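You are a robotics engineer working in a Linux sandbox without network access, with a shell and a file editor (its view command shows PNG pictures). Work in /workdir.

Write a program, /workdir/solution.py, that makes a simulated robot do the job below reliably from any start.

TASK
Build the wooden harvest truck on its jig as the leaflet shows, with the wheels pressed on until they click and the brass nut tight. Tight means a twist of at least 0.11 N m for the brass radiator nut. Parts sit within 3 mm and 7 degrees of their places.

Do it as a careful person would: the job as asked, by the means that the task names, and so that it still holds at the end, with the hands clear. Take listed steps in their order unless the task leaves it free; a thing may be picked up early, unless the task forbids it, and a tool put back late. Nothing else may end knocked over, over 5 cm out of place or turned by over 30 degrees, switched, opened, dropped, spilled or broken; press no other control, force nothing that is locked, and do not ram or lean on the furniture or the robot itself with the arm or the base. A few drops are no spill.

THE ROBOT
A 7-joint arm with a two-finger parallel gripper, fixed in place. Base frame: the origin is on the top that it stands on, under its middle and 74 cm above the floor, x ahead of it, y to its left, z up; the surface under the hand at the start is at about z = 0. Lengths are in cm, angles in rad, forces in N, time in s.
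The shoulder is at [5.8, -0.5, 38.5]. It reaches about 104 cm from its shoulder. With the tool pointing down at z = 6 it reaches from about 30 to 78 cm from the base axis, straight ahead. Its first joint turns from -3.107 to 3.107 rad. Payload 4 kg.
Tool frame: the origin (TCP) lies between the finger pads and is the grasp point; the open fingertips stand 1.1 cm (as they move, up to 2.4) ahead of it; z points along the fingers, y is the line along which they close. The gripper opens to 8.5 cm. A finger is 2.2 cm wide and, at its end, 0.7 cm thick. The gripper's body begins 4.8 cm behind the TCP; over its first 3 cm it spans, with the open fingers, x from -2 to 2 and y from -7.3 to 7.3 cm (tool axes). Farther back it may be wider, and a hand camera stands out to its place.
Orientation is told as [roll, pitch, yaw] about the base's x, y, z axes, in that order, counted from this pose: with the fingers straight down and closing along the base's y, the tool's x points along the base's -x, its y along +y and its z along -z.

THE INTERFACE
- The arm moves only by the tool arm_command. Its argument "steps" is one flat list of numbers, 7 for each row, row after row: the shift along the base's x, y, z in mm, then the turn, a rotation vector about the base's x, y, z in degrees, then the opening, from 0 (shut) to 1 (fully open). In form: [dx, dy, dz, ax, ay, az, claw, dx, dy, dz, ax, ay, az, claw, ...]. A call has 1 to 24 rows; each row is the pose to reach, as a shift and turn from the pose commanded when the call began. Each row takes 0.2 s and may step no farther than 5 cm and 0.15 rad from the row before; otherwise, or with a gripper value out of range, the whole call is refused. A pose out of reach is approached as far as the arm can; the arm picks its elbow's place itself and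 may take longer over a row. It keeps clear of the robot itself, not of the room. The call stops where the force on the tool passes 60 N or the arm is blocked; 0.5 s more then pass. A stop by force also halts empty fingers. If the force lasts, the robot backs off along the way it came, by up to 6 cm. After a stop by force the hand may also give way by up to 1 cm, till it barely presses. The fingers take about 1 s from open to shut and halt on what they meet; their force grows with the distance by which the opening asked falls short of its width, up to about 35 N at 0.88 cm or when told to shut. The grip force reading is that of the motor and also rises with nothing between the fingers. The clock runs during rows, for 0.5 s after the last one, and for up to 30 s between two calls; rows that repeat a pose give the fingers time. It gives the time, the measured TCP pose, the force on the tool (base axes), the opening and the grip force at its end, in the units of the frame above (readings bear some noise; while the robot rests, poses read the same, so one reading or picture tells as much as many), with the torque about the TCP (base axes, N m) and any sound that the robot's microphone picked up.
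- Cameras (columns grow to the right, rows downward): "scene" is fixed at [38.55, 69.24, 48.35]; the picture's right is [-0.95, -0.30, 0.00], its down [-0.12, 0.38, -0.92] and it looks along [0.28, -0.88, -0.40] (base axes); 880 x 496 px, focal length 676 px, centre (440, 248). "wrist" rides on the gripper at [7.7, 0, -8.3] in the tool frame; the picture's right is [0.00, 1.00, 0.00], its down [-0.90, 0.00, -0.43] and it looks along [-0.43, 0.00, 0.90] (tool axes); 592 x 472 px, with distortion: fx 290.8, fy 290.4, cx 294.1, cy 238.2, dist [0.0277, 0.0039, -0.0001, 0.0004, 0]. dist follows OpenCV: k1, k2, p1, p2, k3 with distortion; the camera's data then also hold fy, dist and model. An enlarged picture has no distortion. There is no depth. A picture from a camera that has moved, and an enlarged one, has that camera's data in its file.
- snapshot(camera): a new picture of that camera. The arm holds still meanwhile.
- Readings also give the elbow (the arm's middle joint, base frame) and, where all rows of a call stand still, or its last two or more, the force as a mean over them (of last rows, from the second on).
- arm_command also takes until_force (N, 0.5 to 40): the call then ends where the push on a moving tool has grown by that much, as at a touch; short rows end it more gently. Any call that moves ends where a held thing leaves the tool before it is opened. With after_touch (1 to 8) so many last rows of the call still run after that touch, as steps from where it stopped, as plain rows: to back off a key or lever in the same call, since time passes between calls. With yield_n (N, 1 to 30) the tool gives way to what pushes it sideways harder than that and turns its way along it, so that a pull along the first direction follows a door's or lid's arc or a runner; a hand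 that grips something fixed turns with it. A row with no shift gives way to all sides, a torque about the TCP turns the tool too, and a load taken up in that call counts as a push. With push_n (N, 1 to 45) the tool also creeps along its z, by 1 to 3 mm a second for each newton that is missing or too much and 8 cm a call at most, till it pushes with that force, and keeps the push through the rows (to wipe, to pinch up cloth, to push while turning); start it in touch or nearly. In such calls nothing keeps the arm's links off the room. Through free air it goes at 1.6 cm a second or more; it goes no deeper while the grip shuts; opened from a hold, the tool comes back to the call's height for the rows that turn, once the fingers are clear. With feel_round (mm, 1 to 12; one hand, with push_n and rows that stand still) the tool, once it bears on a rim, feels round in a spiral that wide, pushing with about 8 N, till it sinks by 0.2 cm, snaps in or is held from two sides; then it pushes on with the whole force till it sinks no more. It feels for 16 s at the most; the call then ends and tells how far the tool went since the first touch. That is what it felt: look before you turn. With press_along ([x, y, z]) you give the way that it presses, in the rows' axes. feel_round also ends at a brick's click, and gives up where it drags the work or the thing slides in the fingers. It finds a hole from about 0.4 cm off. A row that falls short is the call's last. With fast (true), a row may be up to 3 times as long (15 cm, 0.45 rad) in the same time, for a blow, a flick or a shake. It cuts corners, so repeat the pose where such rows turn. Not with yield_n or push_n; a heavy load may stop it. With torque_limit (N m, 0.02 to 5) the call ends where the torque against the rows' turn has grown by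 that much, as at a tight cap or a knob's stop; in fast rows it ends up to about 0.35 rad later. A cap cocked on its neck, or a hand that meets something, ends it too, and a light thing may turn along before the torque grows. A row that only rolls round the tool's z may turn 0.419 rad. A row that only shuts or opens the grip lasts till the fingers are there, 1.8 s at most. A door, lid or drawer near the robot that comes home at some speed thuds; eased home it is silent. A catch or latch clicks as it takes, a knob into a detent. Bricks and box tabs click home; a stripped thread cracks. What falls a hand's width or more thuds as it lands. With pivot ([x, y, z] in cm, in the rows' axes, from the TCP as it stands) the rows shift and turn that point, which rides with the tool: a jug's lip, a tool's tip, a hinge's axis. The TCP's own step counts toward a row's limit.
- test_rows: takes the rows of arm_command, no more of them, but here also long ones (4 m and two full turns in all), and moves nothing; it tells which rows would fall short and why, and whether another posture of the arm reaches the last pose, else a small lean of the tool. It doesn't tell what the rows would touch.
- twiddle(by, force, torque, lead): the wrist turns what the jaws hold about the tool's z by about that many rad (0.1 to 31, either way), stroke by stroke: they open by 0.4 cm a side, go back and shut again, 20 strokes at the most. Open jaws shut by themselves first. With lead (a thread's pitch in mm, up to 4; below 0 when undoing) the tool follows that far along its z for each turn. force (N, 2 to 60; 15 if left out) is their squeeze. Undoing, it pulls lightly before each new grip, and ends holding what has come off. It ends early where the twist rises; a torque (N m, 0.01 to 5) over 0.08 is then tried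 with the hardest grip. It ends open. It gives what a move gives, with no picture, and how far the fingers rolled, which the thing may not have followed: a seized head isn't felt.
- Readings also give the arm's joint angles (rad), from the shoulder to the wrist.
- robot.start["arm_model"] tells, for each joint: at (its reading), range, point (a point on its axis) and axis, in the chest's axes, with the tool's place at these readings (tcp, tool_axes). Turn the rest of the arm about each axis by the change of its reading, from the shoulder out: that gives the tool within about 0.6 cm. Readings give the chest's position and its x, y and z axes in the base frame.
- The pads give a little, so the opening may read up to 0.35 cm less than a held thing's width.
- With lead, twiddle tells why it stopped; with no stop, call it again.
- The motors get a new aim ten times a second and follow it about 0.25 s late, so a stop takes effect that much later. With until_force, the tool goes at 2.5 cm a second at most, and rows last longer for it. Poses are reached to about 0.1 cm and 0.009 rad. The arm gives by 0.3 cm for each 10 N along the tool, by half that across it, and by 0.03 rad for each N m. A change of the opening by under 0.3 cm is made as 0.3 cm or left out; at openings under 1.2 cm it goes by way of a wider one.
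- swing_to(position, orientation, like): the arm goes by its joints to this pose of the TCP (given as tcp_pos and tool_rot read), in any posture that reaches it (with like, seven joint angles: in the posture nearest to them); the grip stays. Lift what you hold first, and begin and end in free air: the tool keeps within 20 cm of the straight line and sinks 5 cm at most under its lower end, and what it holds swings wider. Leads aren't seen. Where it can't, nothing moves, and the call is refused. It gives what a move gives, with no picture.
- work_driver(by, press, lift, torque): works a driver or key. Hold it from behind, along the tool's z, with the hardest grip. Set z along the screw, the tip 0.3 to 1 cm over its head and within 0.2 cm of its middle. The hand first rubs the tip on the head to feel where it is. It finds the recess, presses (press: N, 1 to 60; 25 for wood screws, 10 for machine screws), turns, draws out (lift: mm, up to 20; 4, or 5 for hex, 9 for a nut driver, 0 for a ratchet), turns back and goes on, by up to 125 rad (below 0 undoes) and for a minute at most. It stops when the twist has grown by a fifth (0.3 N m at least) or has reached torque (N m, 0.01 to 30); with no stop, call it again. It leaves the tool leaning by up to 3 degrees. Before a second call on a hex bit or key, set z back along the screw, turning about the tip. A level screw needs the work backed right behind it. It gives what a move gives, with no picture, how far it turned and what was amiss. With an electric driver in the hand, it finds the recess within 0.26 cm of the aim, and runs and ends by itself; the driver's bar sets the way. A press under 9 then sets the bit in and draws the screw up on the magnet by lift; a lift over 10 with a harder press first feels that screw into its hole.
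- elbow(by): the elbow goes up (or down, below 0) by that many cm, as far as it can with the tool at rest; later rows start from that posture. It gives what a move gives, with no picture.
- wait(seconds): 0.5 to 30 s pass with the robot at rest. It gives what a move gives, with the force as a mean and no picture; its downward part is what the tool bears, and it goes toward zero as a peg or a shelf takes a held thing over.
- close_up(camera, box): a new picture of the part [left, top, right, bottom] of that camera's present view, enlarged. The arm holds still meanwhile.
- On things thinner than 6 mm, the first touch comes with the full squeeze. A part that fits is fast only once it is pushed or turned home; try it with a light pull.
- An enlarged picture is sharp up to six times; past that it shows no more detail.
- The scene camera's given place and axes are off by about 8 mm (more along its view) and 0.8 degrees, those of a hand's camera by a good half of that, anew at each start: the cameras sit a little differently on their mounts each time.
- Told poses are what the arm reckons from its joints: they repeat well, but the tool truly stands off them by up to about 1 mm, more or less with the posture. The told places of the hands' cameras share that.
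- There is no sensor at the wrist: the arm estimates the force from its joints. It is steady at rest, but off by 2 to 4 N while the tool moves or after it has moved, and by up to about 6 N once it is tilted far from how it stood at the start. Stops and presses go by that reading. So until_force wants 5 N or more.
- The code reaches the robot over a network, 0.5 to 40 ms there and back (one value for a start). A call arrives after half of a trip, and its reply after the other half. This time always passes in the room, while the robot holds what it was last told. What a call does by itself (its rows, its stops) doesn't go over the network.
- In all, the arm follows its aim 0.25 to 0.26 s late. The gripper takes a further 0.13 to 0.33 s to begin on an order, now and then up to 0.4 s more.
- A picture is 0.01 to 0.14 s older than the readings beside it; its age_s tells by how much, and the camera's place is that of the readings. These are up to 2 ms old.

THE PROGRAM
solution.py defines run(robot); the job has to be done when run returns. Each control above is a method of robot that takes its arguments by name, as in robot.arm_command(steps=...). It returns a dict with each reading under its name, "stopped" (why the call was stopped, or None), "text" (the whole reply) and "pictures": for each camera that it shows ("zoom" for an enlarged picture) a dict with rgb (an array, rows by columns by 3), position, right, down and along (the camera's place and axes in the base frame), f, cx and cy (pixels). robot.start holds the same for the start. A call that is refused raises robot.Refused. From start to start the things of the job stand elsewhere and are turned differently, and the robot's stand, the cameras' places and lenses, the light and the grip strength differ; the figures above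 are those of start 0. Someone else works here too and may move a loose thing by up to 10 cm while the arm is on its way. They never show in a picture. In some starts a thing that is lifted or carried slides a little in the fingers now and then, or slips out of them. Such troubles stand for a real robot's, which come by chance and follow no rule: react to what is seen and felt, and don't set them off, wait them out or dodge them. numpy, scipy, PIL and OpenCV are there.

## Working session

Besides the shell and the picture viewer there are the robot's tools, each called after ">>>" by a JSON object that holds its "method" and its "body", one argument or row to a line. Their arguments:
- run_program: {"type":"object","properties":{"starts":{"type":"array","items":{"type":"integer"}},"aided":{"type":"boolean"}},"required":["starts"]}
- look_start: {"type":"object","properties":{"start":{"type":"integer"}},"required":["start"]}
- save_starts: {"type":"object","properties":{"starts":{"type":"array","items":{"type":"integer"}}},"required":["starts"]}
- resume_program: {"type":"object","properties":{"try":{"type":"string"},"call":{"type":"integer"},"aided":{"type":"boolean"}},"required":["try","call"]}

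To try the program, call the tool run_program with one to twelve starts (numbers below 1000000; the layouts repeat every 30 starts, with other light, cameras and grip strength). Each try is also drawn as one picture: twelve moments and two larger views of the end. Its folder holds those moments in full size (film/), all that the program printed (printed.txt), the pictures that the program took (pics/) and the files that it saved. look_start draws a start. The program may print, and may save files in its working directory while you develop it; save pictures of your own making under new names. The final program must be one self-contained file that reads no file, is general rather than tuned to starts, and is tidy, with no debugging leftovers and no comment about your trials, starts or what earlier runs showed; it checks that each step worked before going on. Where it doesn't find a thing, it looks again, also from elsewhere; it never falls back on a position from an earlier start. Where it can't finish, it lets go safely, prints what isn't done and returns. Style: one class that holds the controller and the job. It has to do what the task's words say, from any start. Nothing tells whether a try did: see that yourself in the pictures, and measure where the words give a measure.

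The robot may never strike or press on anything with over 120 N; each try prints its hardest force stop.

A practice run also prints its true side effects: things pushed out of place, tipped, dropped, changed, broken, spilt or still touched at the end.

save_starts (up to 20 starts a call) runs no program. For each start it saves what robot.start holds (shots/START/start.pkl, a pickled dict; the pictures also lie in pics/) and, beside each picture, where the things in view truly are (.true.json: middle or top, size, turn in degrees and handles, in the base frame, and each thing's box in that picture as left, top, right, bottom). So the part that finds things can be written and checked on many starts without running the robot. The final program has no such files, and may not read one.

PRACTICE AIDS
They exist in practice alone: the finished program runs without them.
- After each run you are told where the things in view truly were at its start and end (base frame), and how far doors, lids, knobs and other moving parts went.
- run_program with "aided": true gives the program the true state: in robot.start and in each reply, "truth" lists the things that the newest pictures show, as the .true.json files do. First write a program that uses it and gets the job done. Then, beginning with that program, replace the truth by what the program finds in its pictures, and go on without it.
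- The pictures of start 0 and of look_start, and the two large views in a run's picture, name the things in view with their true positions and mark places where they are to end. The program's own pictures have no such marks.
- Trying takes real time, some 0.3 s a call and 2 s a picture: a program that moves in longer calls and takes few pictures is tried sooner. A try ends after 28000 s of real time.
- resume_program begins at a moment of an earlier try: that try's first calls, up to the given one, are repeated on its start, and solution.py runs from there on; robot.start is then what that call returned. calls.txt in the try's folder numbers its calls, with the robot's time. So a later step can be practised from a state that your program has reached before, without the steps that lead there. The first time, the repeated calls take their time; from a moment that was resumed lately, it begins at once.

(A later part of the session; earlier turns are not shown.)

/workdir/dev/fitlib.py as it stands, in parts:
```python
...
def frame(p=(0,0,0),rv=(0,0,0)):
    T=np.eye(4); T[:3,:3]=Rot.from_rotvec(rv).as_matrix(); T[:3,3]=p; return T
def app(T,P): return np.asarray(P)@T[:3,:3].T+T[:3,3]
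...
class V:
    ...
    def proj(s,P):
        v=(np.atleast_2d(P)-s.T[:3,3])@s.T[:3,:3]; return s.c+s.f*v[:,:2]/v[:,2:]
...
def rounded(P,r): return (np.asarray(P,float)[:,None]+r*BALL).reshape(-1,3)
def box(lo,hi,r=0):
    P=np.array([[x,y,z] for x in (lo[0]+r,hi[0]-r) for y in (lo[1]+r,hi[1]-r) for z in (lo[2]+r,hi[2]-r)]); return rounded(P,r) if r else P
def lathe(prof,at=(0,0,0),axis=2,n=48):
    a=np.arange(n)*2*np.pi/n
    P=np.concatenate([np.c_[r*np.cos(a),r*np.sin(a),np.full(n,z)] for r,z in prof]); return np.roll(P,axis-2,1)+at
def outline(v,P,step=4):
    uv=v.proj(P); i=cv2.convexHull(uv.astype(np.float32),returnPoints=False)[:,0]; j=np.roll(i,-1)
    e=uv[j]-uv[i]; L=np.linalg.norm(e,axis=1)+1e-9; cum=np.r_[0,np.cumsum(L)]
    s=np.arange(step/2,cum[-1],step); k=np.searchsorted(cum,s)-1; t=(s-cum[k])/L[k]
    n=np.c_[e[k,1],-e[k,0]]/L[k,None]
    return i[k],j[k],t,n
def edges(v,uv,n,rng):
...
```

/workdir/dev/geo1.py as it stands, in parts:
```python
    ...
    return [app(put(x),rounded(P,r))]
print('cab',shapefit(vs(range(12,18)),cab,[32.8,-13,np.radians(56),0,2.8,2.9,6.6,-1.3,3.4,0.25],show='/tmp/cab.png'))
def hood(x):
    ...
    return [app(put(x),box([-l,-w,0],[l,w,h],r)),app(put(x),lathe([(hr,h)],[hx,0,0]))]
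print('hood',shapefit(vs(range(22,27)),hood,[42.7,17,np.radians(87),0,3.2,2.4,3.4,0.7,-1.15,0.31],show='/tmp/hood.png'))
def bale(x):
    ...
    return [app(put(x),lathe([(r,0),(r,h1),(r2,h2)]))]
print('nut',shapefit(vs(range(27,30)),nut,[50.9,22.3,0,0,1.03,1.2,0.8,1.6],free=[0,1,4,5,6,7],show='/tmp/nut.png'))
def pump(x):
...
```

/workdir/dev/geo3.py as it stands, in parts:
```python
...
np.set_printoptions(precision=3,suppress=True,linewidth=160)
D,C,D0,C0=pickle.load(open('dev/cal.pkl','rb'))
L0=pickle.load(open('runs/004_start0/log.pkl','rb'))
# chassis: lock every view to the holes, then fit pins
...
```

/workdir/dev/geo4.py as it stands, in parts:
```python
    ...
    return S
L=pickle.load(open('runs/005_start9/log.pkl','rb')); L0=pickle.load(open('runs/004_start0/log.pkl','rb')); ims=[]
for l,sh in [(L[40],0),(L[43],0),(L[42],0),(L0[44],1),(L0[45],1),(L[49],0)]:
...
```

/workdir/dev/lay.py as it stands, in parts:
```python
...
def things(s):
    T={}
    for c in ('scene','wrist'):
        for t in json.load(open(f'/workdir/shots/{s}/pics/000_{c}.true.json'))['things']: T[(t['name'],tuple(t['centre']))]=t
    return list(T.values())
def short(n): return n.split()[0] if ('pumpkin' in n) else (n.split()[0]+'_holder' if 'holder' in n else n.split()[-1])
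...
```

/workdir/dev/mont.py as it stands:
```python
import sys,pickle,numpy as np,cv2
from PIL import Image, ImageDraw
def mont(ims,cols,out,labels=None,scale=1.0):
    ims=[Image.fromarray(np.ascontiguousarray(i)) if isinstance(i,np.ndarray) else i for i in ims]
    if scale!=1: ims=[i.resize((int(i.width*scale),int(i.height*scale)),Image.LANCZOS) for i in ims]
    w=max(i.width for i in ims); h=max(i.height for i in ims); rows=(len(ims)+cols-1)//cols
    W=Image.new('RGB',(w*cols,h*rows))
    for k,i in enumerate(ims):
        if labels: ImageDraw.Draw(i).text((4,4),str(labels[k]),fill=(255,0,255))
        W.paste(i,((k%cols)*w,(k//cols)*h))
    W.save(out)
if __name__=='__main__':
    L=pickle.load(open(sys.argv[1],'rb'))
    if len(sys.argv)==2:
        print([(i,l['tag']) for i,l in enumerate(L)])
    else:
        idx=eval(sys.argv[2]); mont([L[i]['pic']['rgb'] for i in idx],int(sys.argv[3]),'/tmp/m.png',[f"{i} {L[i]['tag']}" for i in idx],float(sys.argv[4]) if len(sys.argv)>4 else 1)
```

View /tmp/m1.png

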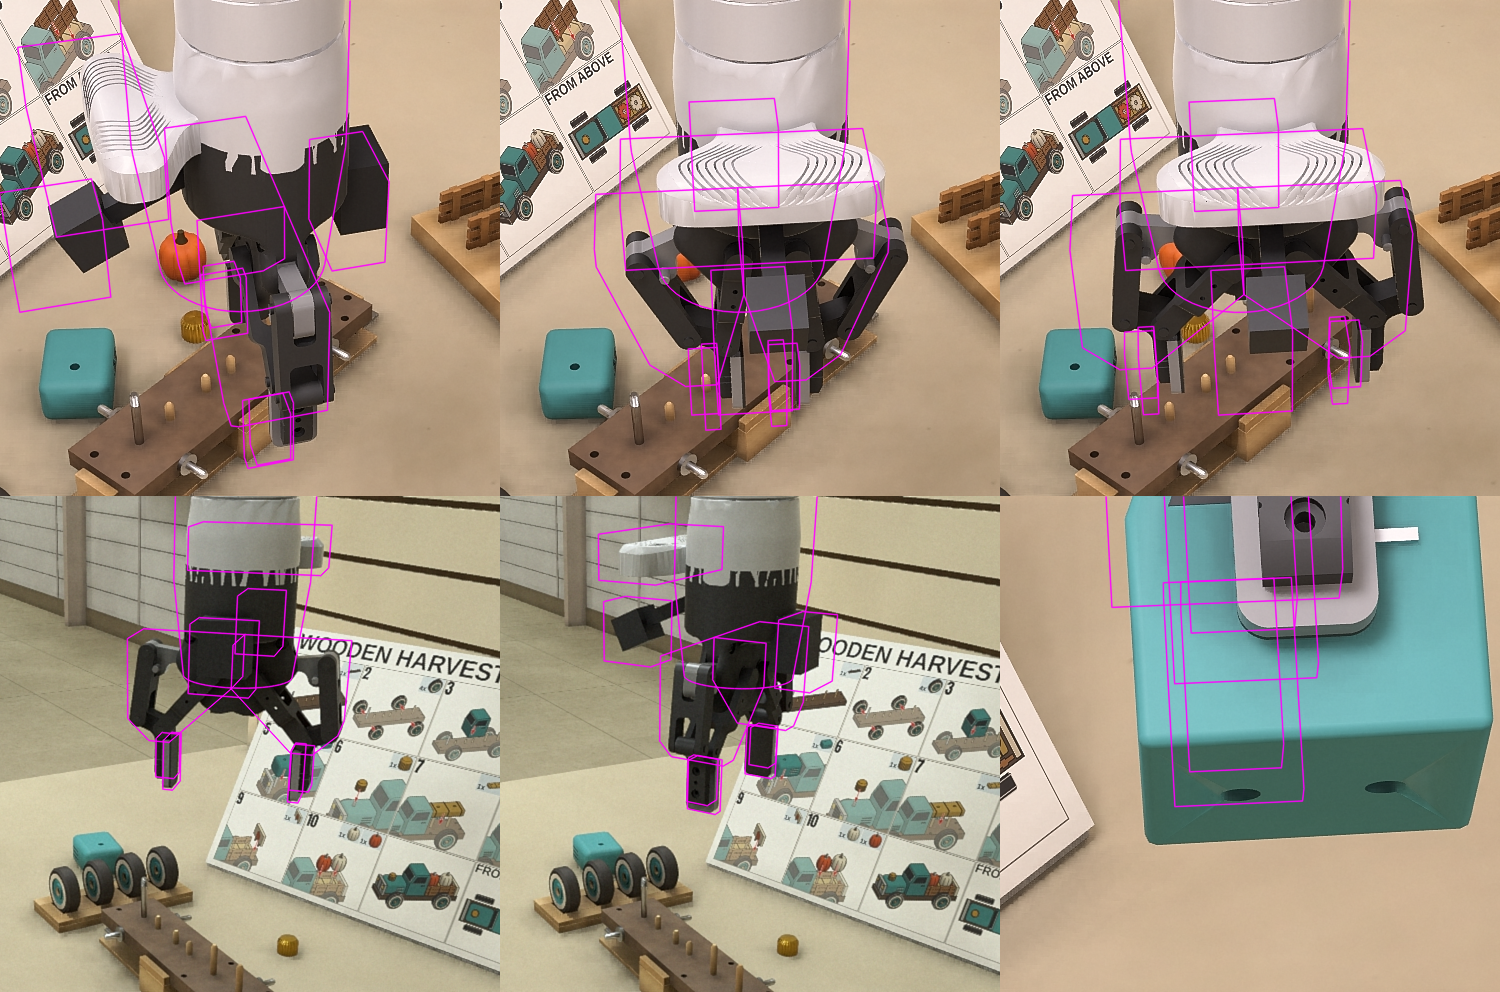

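View /tmp/m2.png

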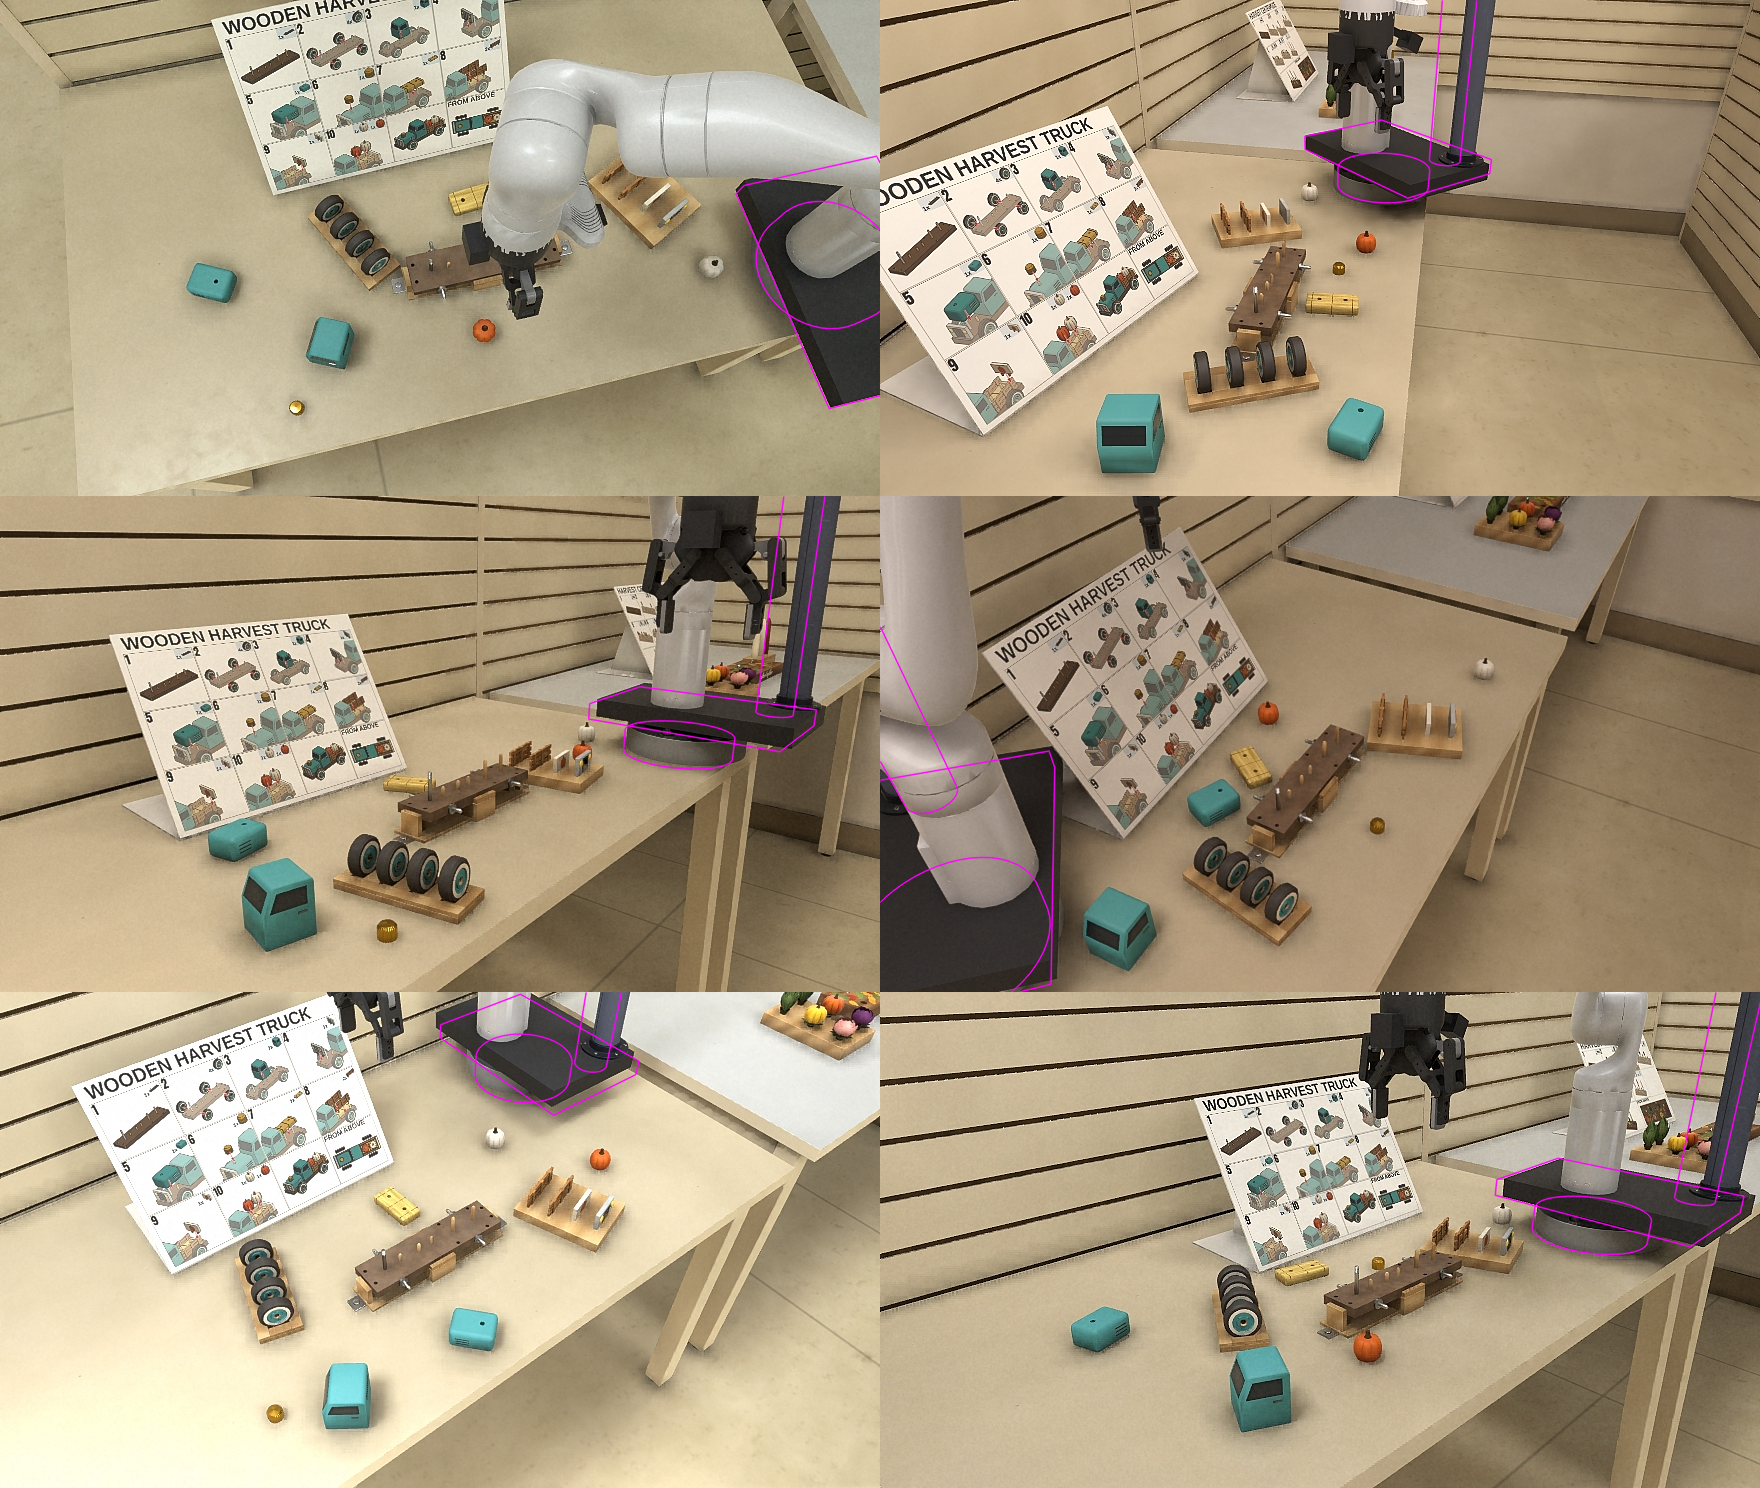

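```bash
cd /workdir
cat > /tmp/a.py <<'EOF'
import sys; sys.path.insert(0,'dev')
from fitlib import *; from lay import things
np.set_printoptions(precision=2,suppress=True,linewidth=160)
for s in range(20):
    d=pickle.load(open(f'shots/{s}/start.pkl','rb')); p=d['pictures']['scene']
    ch=[t for t in things(s) if 'chassis' in t['name']]
    if not ch: continue
    C=np.linalg.inv(frame([*ch[0]['centre'][:2],0],[0,0,np.radians(ch[0]['yaw'])]))
    print(s,[app(C,p['position']+p['along']*(z-p['position'][2])/p['along'][2])[:2].round(0) for z in (5,10,15)],'tcp',app(C,d['tcp_pos']).round(0),np.array(d['joint angles']))
L=pickle.load(open('runs/005_start9/log.pkl','rb'))
for l in L[::4]: print(np.array(l['read']['tcp_pos']),np.array(l['read']['joint angles']))
EOF
python3 /tmp/a.py
cat > dev/geo5.py <<'EOF'
import sys; sys.path.insert(0,'dev')
from fitlib import *
np.set_printoptions(precision=3,suppress=True,linewidth=160)
D,C,D0,C0=pickle.load(open('dev/cal.pkl','rb'))
L=pickle.load(open('runs/005_start9/log.pkl','rb')); L0=pickle.load(open('runs/004_start0/log.pkl','rb'))
def put(x): return frame([x[0],x[1],x[3]],[0,0,x[2]])
def multi(views,local,pose,shape,free,show=None,keep=None,sched=(0.3,0.2,0.1,0.06,0.04,0.04)):
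    """shared shape, own small shift per view; local(shape,view,T)->point sets"""
    n=len(views); shape=np.array(shape,float); sh=np.zeros((n,3)); pose=np.array(pose,float)
    for rg in sched:
        obs=[]
        for k,v in enumerate(views):
            T=frame(sh[k])@put(pose); eye=app(np.linalg.inv(T),v.T[:3,3])
            for pi,(P,N) in enumerate(local(shape)):
                if N is not None and np.dot(N,eye-P.mean(0))<0.25*np.linalg.norm(eye-P.mean(0)): continue
                P=app(T,P); i,j,t,nn=outline(v,P); X=P[i]+(P[j]-P[i])*t[:,None]; sc=v.f/np.linalg.norm(X.mean(0)-v.T[:3,3]); uv=v.proj(X)
                o,g,ok=edges(v,uv,nn,max(2,int(rg*sc)))
                if keep: ok&=keep(pi,app(np.linalg.inv(T),X))
                if ok.any(): obs.append((k,pi,i[ok],j[ok],t[ok],nn[ok],((uv*nn).sum(1)+o)[ok],sc))
        def res(y):
            s=shape.copy(); s[free]=y[4+3*n:]; S=local(s); out=[y[4:4+3*n]*1.0,(y[4+3*n:]-shape[free])*0.05]
            for k,pi,i,j,t,nn,d,sc in obs:
                P=S[pi][0]; X=app(frame(y[4+3*k:7+3*k])@put(y[:4]),P[i]+(P[j]-P[i])*t[:,None]); out.append(((views[k].proj(X)*nn).sum(1)-d)/sc)
            return np.concatenate(out)
        r=least_squares(res,np.r_[pose,sh.ravel(),shape[free]],loss='cauchy',f_scale=max(rg/4,0.012),max_nfev=10)
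        pose=r.x[:4]; sh=r.x[4:4+3*n].reshape(n,3); shape[free]=r.x[4+3*n:]
    print('med',np.median(np.abs(r.fun)).round(4),'pose',pose,'shift',np.abs(sh).max().round(3),'\n   shape',shape)
    if show:
        from mont import mont
        ims=[]
        for k,v in enumerate(views):
            im=v.rgb.copy(); T=frame(sh[k])@put(pose); eye=app(np.linalg.inv(T),v.T[:3,3])
            for P,N in local(shape):
                if N is not None and np.dot(N,eye-P.mean(0))<0: continue
                cv2.polylines(im,[(cv2.convexHull(v.proj(app(T,P)).astype(np.float32))*16).astype(np.int32)],True,(255,0,255),1,cv2.LINE_AA,4)
            ims.append(im)
        mont(ims,6,show,scale=0.5)
vs=lambda r:[V(L[i]['pic'],D) for i in r]
def cab(x):
    l,w,h,xt,zb,r,r0, a,z1,z2, b,x3,z3,x4,z4, s1,s2,s3,z5,z6=x
    P=np.concatenate([rounded([[a_,s*(w-r),b_] for s in (1,-1) for a_,b_ in ((l-r,h-r),(xt,h-r),(-l+r,zb))],r),rounded([[a_*(l-r0),s*(w-r0),r0] for s in (1,-1) for a_ in (1,-1)],r0)])
    return [(P,None),(np.array([[l+.02,s*a,z] for s in (1,-1) for z in (z1,z2)]),(1,0,0)),(np.array([[xx,s*b,z] for s in (1,-1) for xx,z in ((x3,z3),(x4,z4))]),(-.93,0,.37))]+[(np.array([[s1,s*(w+.02),z5],[s2,s*(w+.02),z6],[s3,s*(w+.02),z6],[s3,s*(w+.02),z5]]),(0,s,0)) for s in (1,-1)]
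if __name__=='__main__':
  multi(vs(range(12,18)),cab,[32.66,-12.95,0.985,0],[2.8,2.9,6.6,-1.57,3.8,0.28,0.2, 1.8,4.4,5.6, 2.4,-2.7,4.1,-1.9,6.0, -2.1,-1.4,2.0,4.0,5.8],list(range(20)),'/tmp/cab.png',sched=(0.5,0.4,0.3,0.2,0.1,0.06,0.04,0.04))
  def hood(x):
    l,w,h,r,hx,hr,zb=x
    return [(box([-l,-w,-zb],[l,w,h],r).clip([-9,-9,0],9),None),(lathe([(hr,h)],[hx,0,0]),(0,0,1))]
  multi(vs(range(22,27)),hood,[42.65,17.08,1.533,0],[3.2,2.4,3.4,0.7,-1.2,0.34,0.05],list(range(7)),'/tmp/hood.png')
  def bale(x):
    l,w,h,r,hx,hr=x
    return [(box([-l,-w,0],[l,w,h],r),None),(lathe([(hr,h)],[hx,0,0]),(0,0,1)),(lathe([(hr,h)],[-hx,0,0]),(0,0,1))]
  multi(vs(range(18,22)),bale,[56.2,-5.46,1.496,0],[4,1.9,1.6,0.25,2,0.35],list(range(6)))
  def nut(x):
    r,h1,r2,h2=x
    return [(lathe([(r,0),(r,h1),(r2,h2)]),None),(lathe([(r2,h2)]),(0,0,1))]
  multi(vs(range(27,30)),nut,[50.79,22.33,0,0],[1.02,1.2,0.8,1.58],list(range(4)),'/tmp/nut.png',sched=(0.1,0.06,0.04,0.04))
EOF
python3 dev/geo5.py; python3 -c "
import sys; sys.path.insert(0,'dev')
from mont import *
mont([Image.open(f'/tmp/{n}.png') for n in ('cab','hood','nut')],1,'/tmp/m.png')"
```

```text
0 [array([-19.,   3.]), array([-9., -2.]), array([ 1., -8.])] tcp [ 2. 23. 31.] [-0.41  0.36  0.32  1.75 -0.13  1.04 -2.37]
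2 [array([-6.,  4.]), array([-6.,  2.]), array([-7., -0.])] tcp [ -1. -10.  28.] [ 0.45  0.63  0.81  1.6  -0.49  1.13 -2.66]
3 [array([11., -5.]), array([ 1., -7.]), array([-8., -9.])] tcp [ 10. -11.  28.] [ 0.76  0.35 -0.15  1.89  0.07  0.91  2.2 ]
4 [array([15., 16.]), array([1., 4.]), array([-12.,  -7.])] tcp [  2. -32.  30.] [ 0.02  0.61 -0.66  1.51  0.39  1.15  2.39]
5 [array([13., -8.]), array([  5., -10.]), array([ -3., -11.])] tcp [ 2. 30. 33.] [-0.78  0.32  0.06  1.71 -0.02  1.11 -2.3 ]
6 [array([6., 1.]), array([ 0., -2.]), array([-5., -5.])] tcp [ 5. 29. 33.] [ 0.94  0.39 -0.09  1.64  0.04  1.12  2.1 ]
7 [array([-14.,  -4.]), array([-6., -7.]), array([  2., -11.])] tcp [-9.  2. 30.] [ 0.95  0.53 -0.14  1.49  0.08  1.12  2.03]
8 [array([-18.,   4.]), array([-10.,  -3.]), array([ -3., -11.])] tcp [-8. 21. 37.] [ 1.38  0.36 -0.06  1.53  0.02  1.24  1.7 ]
9 [array([ 7., -2.]), array([ 3., -5.]), array([-1., -9.])] tcp [ 5. 12. 33.] [ 0.29  0.53 -0.42  1.44  0.22  1.22  2.41]
10 [array([16., 15.]), array([2., 5.]), array([-11.,  -5.])] tcp [21. -4. 36.] [ 1.03  0.33 -0.05  1.61  0.02  1.2   2.06]
12 [array([3., 3.]), array([-1., -1.]), array([-5., -5.])] tcp [-0.  7. 37.] [ 0.3   0.5  -0.38  1.37  0.18  1.31  2.46]
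13 [array([2., 1.]), array([-1., -3.]), array([-4., -7.])] tcp [ 1. 15. 32.] [-0.07  0.52 -0.73  1.61  0.37  1.15  2.4 ]
14 [array([ 1., 15.]), array([-8.,  6.]), array([-16.,  -3.])] tcp [-4. -5. 29.] [ 0.55  0.62  0.96  1.64 -0.54  1.17 -2.6 ]
17 [array([6., 5.]), array([-1., -0.]), array([-7., -5.])] tcp [10. 10. 36.] [ 1.04  0.28 -0.07  1.68  0.02  1.18  2.02]
19 [array([-11.,   2.]), array([-5., -3.]), array([-0., -7.])] tcp [-16. -23.  33.] [ 0.41  0.58  0.81  1.48 -0.42  1.27 -2.7 ]
[50.49 10.98 19.34] [-0.36  0.89 -1.04  1.74  0.88  1.06  2.92]
[51.54 11.34 18.24] [-0.34  1.69 -2.04  1.71  1.63  2.05  3.06]
[51.18 15.2  17.39] [-0.35  1.4  -1.64  1.69  1.39  1.62  1.01]
[ 34.49 -10.43  17.51] [-1.19  1.3  -1.69  2.26  1.29  1.49 -0.1 ]
[ 31.07 -15.48  17.54] [-1.34  0.73 -1.13  2.29  1.01  0.79 -2.67]
[67.39 -6.49 16.84] [-0.22  1.42 -1.15  0.33  1.07  1.92 -0.17]
[42.5  13.93 15.98] [-0.24  0.8  -0.92  2.    0.91  0.81 -2.84]
[61.38 26.17 16.9 ] [ 0.28  1.41 -1.16  0.4   1.03  1.89 -0.31]
[50.13 27.3  16.5 ] [-0.33  1.34 -1.48  1.73  1.28  1.1   0.21]
[ 42.03 -14.96  35.02] [-1.27  0.7  -1.49  1.73  0.72  1.39 -0.87]
[55.01 -5.01 22.03] [-0.29  0.65 -0.29  1.61  0.22  0.92 -3.05]
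[55.05 -5.01 22.02] [-0.65  0.85 -0.97  1.6   0.77  1.1  -0.52]
[ 32.83 -13.05  18.03] [-1.27  0.79 -1.23  2.27  1.05  0.89  0.31]
[42.7  17.01  2.23] [ 0.27  0.95 -0.23  1.99  0.71  0.28  0.43]
[50.08 29.52  2.53] [ 0.63  1.03  0.08  1.55 -0.14  0.56 -1.26]
[54.99 -5.01 39.96] [ 0.71  1.12  0.43  1.46  1.11  1.77 -0.86]
[54.95 -4.96 40.06] [ 0.43  0.6   0.12  1.41  0.74  1.51 -0.52]
med 0.0035 pose [ 32.657 -12.952   0.983  -0.104] shift 0.189 
   shape [ 2.772  2.926  6.588 -1.503  3.723  0.32   0.278  1.605  4.431  5.769  2.295 -2.768  4.188 -1.949  6.182 -2.079 -1.268  1.908  3.92   5.944]
med 0.0027 pose [42.636 17.094  1.53   0.067] shift 0.101 
   shape [ 3.189  2.391  3.371  0.718 -1.19   0.338  0.021]
med 0.0025 pose [56.229 -5.453  1.493  0.014] shift 0.063 
   shape [3.996 1.902 1.6   0.32  1.996 0.349]
med 0.0052 pose [50.783 22.353 -0.045  0.041] shift 0.103 
   shape [1.036 1.089 0.801 1.568]
```

View /tmp/m.png

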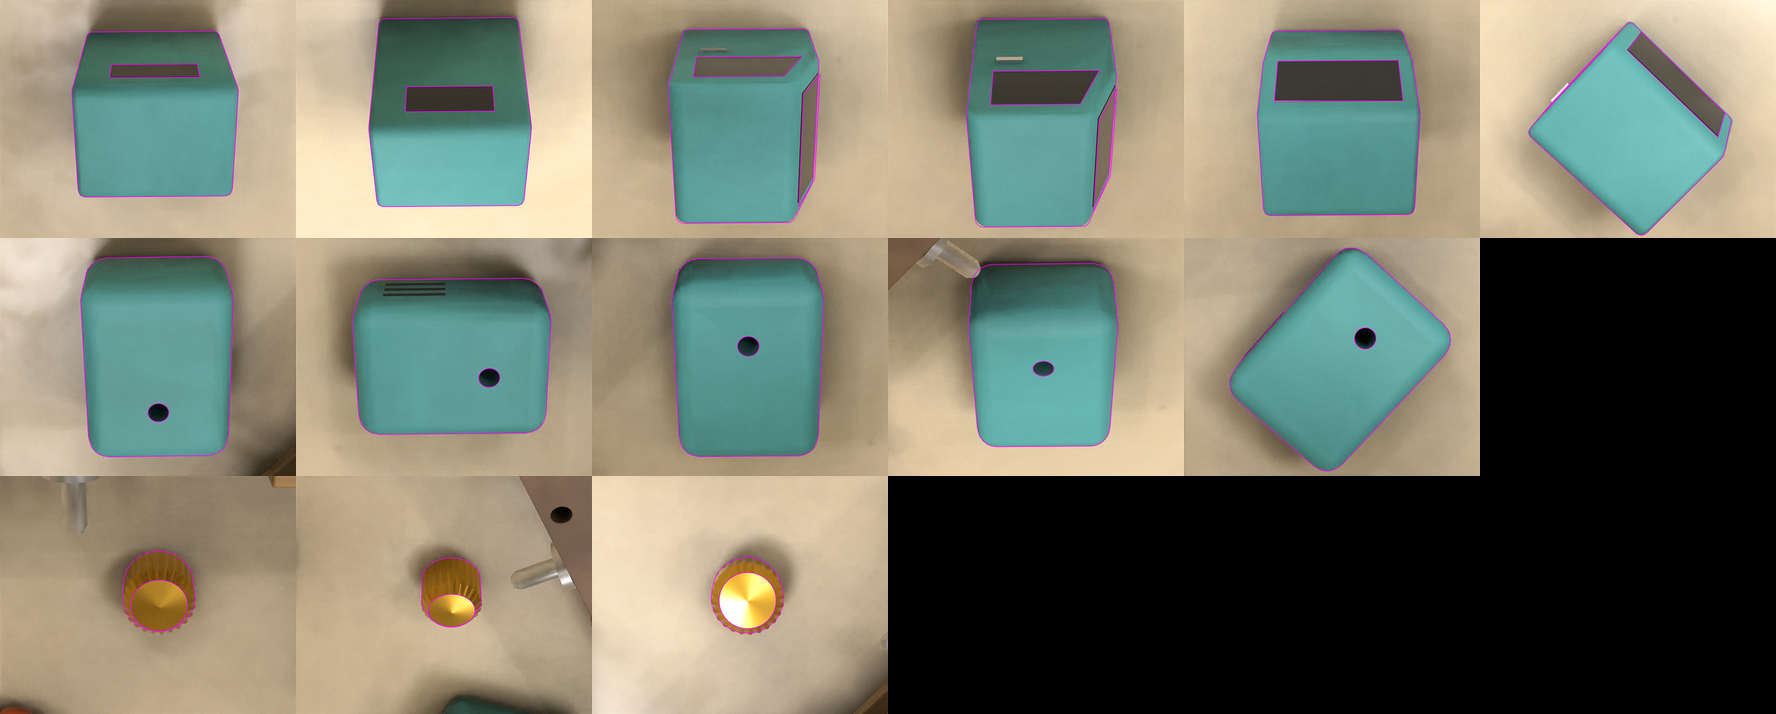

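```bash
cd /workdir
mkdir -p dev/src; cat > dev/src/10_head.py <<'EOF'
"""Builds the wooden harvest truck on its jig, in the order of the leaflet.

Lengths are in cm and poses are 4 x 4 matrices. Parts are located by fitting their outlines to
pictures of the hand camera, which is first calibrated on the holes in the chassis.
"""
from itertools import product
from types import SimpleNamespace

import cv2
import numpy as np
from scipy.optimize import least_squares
from scipy.spatial.transform import Rotation


def frame(at=(0, 0, 0), turn=(0, 0, 0)):
    """The pose with this origin and this rotation vector."""
    pose = np.eye(4)
    pose[:3, :3] = Rotation.from_rotvec(turn).as_matrix()
    pose[:3, 3] = at
    return pose


def flat(x=0.0, y=0.0, z=0.0, yaw=0.0):
    """An upright pose."""
    cos, sin = np.cos(yaw), np.sin(yaw)
    return np.array([[cos, -sin, 0, x], [sin, cos, 0, y], [0, 0, 1, z], [0, 0, 0, 1]])


def apply(pose, points):
    """The points, given in the frame of a pose (or of each pose of a stack), in the outer frame."""
    return np.asarray(points, float) @ np.swapaxes(pose[..., :3, :3], -1, -2) + (
        pose[..., None, :3, 3] if pose.ndim > 2 else pose[:3, 3])


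def shifted(pose, shift):
    """The pose moved by a shift along the outer axes."""
    pose = np.array(pose)
    pose[..., :3, 3] += shift
    return pose


def turn_between(a, b):
    """The rotation vector, in the outer axes, that turns pose a into pose b."""
    return Rotation.from_matrix(b[..., :3, :3] @ np.swapaxes(a[..., :3, :3], -1, -2)).as_rotvec()


def heading(pose):
    return np.arctan2(pose[1, 0], pose[0, 0])


def rounded(corners, radius):
    """Points whose hull is that of the corners, grown by the radius."""
    around, up = np.meshgrid(np.arange(16) * np.pi / 8, np.linspace(-np.pi / 2, np.pi / 2, 9))
    ball = np.stack([np.cos(around) * np.cos(up), np.sin(around) * np.cos(up), np.sin(up)], -1)
    points = np.asarray(corners, float)[:, None] + radius * ball.reshape(-1, 3)
    return np.unique(points.reshape(-1, 3).round(6), axis=0)


def block(low, high, radius=0.0):
    """Points of a box, with rounded edges if a radius is given."""
    corners = np.array(list(product(*zip(np.add(low, radius), np.subtract(high, radius)))))
    return rounded(corners, radius) if radius else corners


def turned(profile, at=(0, 0, 0), axis=2, count=40):
    """Points of a turned piece, from (radius, height) pairs along one of the axes."""
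    angle = np.arange(count) * 2 * np.pi / count
    rings = [np.c_[r * np.cos(angle), r * np.sin(angle), np.full(count, h)] for r, h in profile]
    return np.roll(np.concatenate(rings), axis - 2, axis=1) + at


inv, norm = np.linalg.inv, np.linalg.norm
UP = np.array([0.0, 0.0, 1.0])
TOOL_DOWN = np.diag([-1.0, 1.0, -1.0, 1.0])
FULL_OPENING = 8.5

# The robot's own stand, as boxes (low corner, high corner) in the base frame.
STAND = [((-10.5, -13.5, 6.8), (12.3, 21.5, 10.2)), ((-10, -10, 0), (10, 10, 7)),
         ((-8.5, 14, 10), (-1.5, 21, 90)), ((0.5, -5.5, 10), (11.5, 5.5, 33))]

# The chassis. Its frame lies in the middle of the deck, with x toward the tailgate.
DECK_HEIGHT = 4.2
HOLES = np.array([[x, side * y, 0] for x, y in ((-10.9, 1.4), (3.5, 2.45), (9.3, 2.45), (11.15, 1.2))
                  for side in (1, -1)])
PINS = [(-8.3, 4.2), (-5.5, 1.3), (-2.1, 1.3), (0.3, 1.3), (4.4, 2.9), (8.4, 2.9)]
AXLES = [(x, side) for side in (1, -1) for x in (-7.3, 6.9)]

# The leaflet's steps: the part, and its place in the frame of the chassis.
STEPS = [('wheel', flat(x, 4.1 * side, -0.7, 0 if side > 0 else np.pi)) for x, side in AXLES] + [
    ('cab', flat(-0.9)), ('grille', flat(-10.9, yaw=np.pi / 2)), ('hood', flat(-7.1)),
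    ('nut', flat(-8.3, 0, 3.4)), ('bale', flat(6.4)), ('side', flat(6.4, 2.45)), ('side', flat(6.4, -2.45)),
    ('tailgate', flat(11.15, yaw=np.pi / 2)), ('orange pumpkin', flat(4.4, 0, 1.6)),
    ('white pumpkin', flat(8.4, 0, 1.6))]
EOF
cat > dev/kin_test.py <<'EOF'
import sys; sys.path.insert(0,'dev')
exec(open('dev/src/10_head.py').read())
import pickle,time
from lay import things,short
class K:
    def __init__(self,start):
        m=start['arm_model']; self.q0=np.array(m['at']); self.limits=np.array(m['range']); chest=np.array(start['chest position'])
        self.points=np.array(m['point'])+chest; self.axes=np.array(m['axis']); self.axes/=norm(self.axes,axis=1,keepdims=True)
        self.home=np.eye(4); self.home[:3,:3]=Rotation.from_matrix(np.array(m['tool_axes']).T).as_matrix(); self.home[:3,3]=m['tcp']+chest
    def forward(self,q):
        q=np.atleast_2d(q); pose=np.tile(np.eye(4),(len(q),1,1)); points,axes=[],[]
        for point,axis,angle in zip(self.points,self.axes,(q-self.q0).T):
            points.append(pose[:,:3,:3]@point+pose[:,:3,3]); axes.append(pose[:,:3,:3]@axis)
            link=np.tile(np.eye(4),(len(q),1,1)); link[:,:3,:3]=Rotation.from_rotvec(angle[:,None]*axis).as_matrix(); link[:,:3,3]=point-link[:,:3,:3]@point
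            pose=pose@link
        return pose@self.home,np.stack(points,1),np.stack(axes,1)
if __name__=='__main__':
    np.set_printoptions(precision=2,suppress=True,linewidth=160)
    for s,f in ((9,'runs/005_start9/log.pkl'),(0,'runs/004_start0/log.pkl')):
        d=pickle.load(open(f'shots/{s}/start.pkl','rb')); k=K(d); L=pickle.load(open(f,'rb'))
        q=np.array([l['read']['joint angles'] for l in L]); T,P,A=k.forward(q)
        print(np.abs(T[:,:3,3]-[l['read']['tcp_pos'] for l in L]).max(0)); print(k.forward(np.zeros(7)))
        if s==0: print(q[::5])
    for s in range(20):
        out=[]
        for t in things(s):
            if short(t['name']) in('side','grille','tailgate'):
                c=np.array(t['centre']); c[2]=t['foot_top_z'][1]; a=np.radians(t['yaw']+(0 if 'side' in t['name'] else 90)); res=[]
                for aa,off in ((a,0),(a,2.9 if 'side' in t['name'] else 1.5),(a+np.pi/2,0)):
                    best=None
                    for th in sorted(np.radians(np.arange(-70,71,2)),key=abs):
                        u=np.array([np.cos(aa),np.sin(aa),0])
                        for o in (off,-off):
                            W=c+o*u+(31+1)*(u*np.sin(th)+UP*np.cos(th)); dd=norm(W-[6,0,38.5])
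                            if 25.5<dd<72.7 and best is None: best=np.degrees(abs(th))
                    res.append(best)
                if res[0]!=0: out.append(f"{short(t['name'])} {[None if r is None else round(r) for r in res]}")
        print(s,out)
EOF
python3 dev/kin_test.py
```

```text
[0.09 0.1  0.09]
(array([[[ -1.  ,  -0.  ,  -0.  ,   5.95],
        [  0.  ,  -1.  ,   0.  ,   0.12],
        [ -0.  ,   0.  ,   1.  , 142.96],
        [  0.  ,   0.  ,   0.  ,   1.  ]]]), array([[[  5.97,  -0.01,  25.67],
        [  5.97,  -0.55,  38.5 ],
        [  5.97,  -1.19,  59.54],
        [  5.97,  -0.55,  80.58],
        [  5.97,   0.09, 101.42],
        [  5.96,   0.11, 112.01],
        [  5.96,   0.12, 128.76]]]), array([[[ 0.,  0.,  1.],
        [ 0.,  1.,  0.],
        [ 0., -0., -1.],
        [ 0.,  1., -0.],
        [ 0., -0., -1.],
        [-0.,  1., -0.],
        [ 0., -0., -1.]]]))
[0.07 0.09 0.11]
(array([[[ -1.  ,  -0.  ,   0.  ,   5.99],
        [  0.  ,  -1.  ,  -0.  ,   0.16],
        [  0.  ,  -0.  ,   1.  , 142.95],
        [  0.  ,   0.  ,   0.  ,   1.  ]]]), array([[[  6.  ,   0.03,  25.66],
        [  6.  ,  -0.5 ,  38.49],
        [  6.  ,  -1.14,  59.53],
        [  6.  ,  -0.5 ,  80.57],
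        [  6.  ,   0.13, 101.41],
        [  5.99,   0.14, 112.  ],
        [  5.99,   0.16, 128.75]]]), array([[[ 0.,  0.,  1.],
        [-0.,  1.,  0.],
        [ 0., -0., -1.],
        [-0.,  1.,  0.],
        [ 0.,  0., -1.],
        [-0.,  1.,  0.],
        [-0.,  0., -1.]]]))
[[-0.16  0.59  0.16  1.65 -0.11  0.91 -2.43]
 [-0.21  0.76  0.04  1.59 -0.04  0.78 -2.08]
 [ 0.06  0.94  0.18  1.19  0.12  1.26 -2.34]
 [-0.38  0.7  -0.14  1.44  0.11  1.   -1.35]
 [-0.07  0.58 -0.04  1.9   0.62  0.46 -1.27]
 [-0.47  0.85 -0.57  1.26  0.46  1.16 -0.13]
 [-0.57  0.94 -0.73  1.49  0.7   0.99  0.44]
 [-0.21  1.1  -0.58  1.03  0.71  1.46  0.42]
 [-0.75  0.94 -1.11  1.61  0.9   1.18  1.78]
 [-0.34  0.58 -0.51  1.68  0.33  0.96 -0.55]
 [ 0.32  0.61  0.11  2.01 -0.12  0.52 -2.53]
 [ 0.    0.68 -0.33  1.93  0.38  0.59 -1.41]
 [-0.19  0.8  -0.72  1.88  0.76  0.76 -0.24]
 [ 0.08  1.02 -0.63  1.34  0.61  1.33 -0.08]
 [ 0.76  0.65  0.17  2.11  0.76  0.45 -2.16]
 [-0.36  0.95 -1.07  1.96  1.07  0.95  1.03]
 [-0.67  1.28 -0.99  0.8   0.95  1.39  2.38]
 [-0.5   1.15 -0.25  0.76  0.24  1.24 -2.02]]
0 []
1 []
2 ['tailgate [10, 6, 4]', 'grille [18, 16, 12]']
3 ['grille [4, 2, 4]']
4 ['grille [2, 0, 4]']
5 []
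6 []
7 ['side [22, 16, None]', 'side [18, 12, None]', 'tailgate [26, 24, None]', 'grille [32, 28, None]']
8 ['side [None, 44, 22]', 'side [24, 18, 14]', 'tailgate [None, None, 30]', 'grille [None, None, 38]']
9 ['side [6, 0, None]', 'side [6, 0, None]', 'tailgate [6, 4, None]', 'grille [8, 4, None]']
10 []
11 ['side [6, 0, 20]', 'side [4, 0, 14]', 'tailgate [8, 6, 30]', 'grille [12, 8, None]']
12 ['side [10, 4, None]', 'side [8, 2, None]', 'tailgate [10, 8, None]', 'grille [14, 10, None]']
13 []
14 ['side [8, 2, 6]', 'tailgate [12, 10, 14]', 'grille [18, 14, 20]']
15 []
16 []
17 []
18 []
19 []
```

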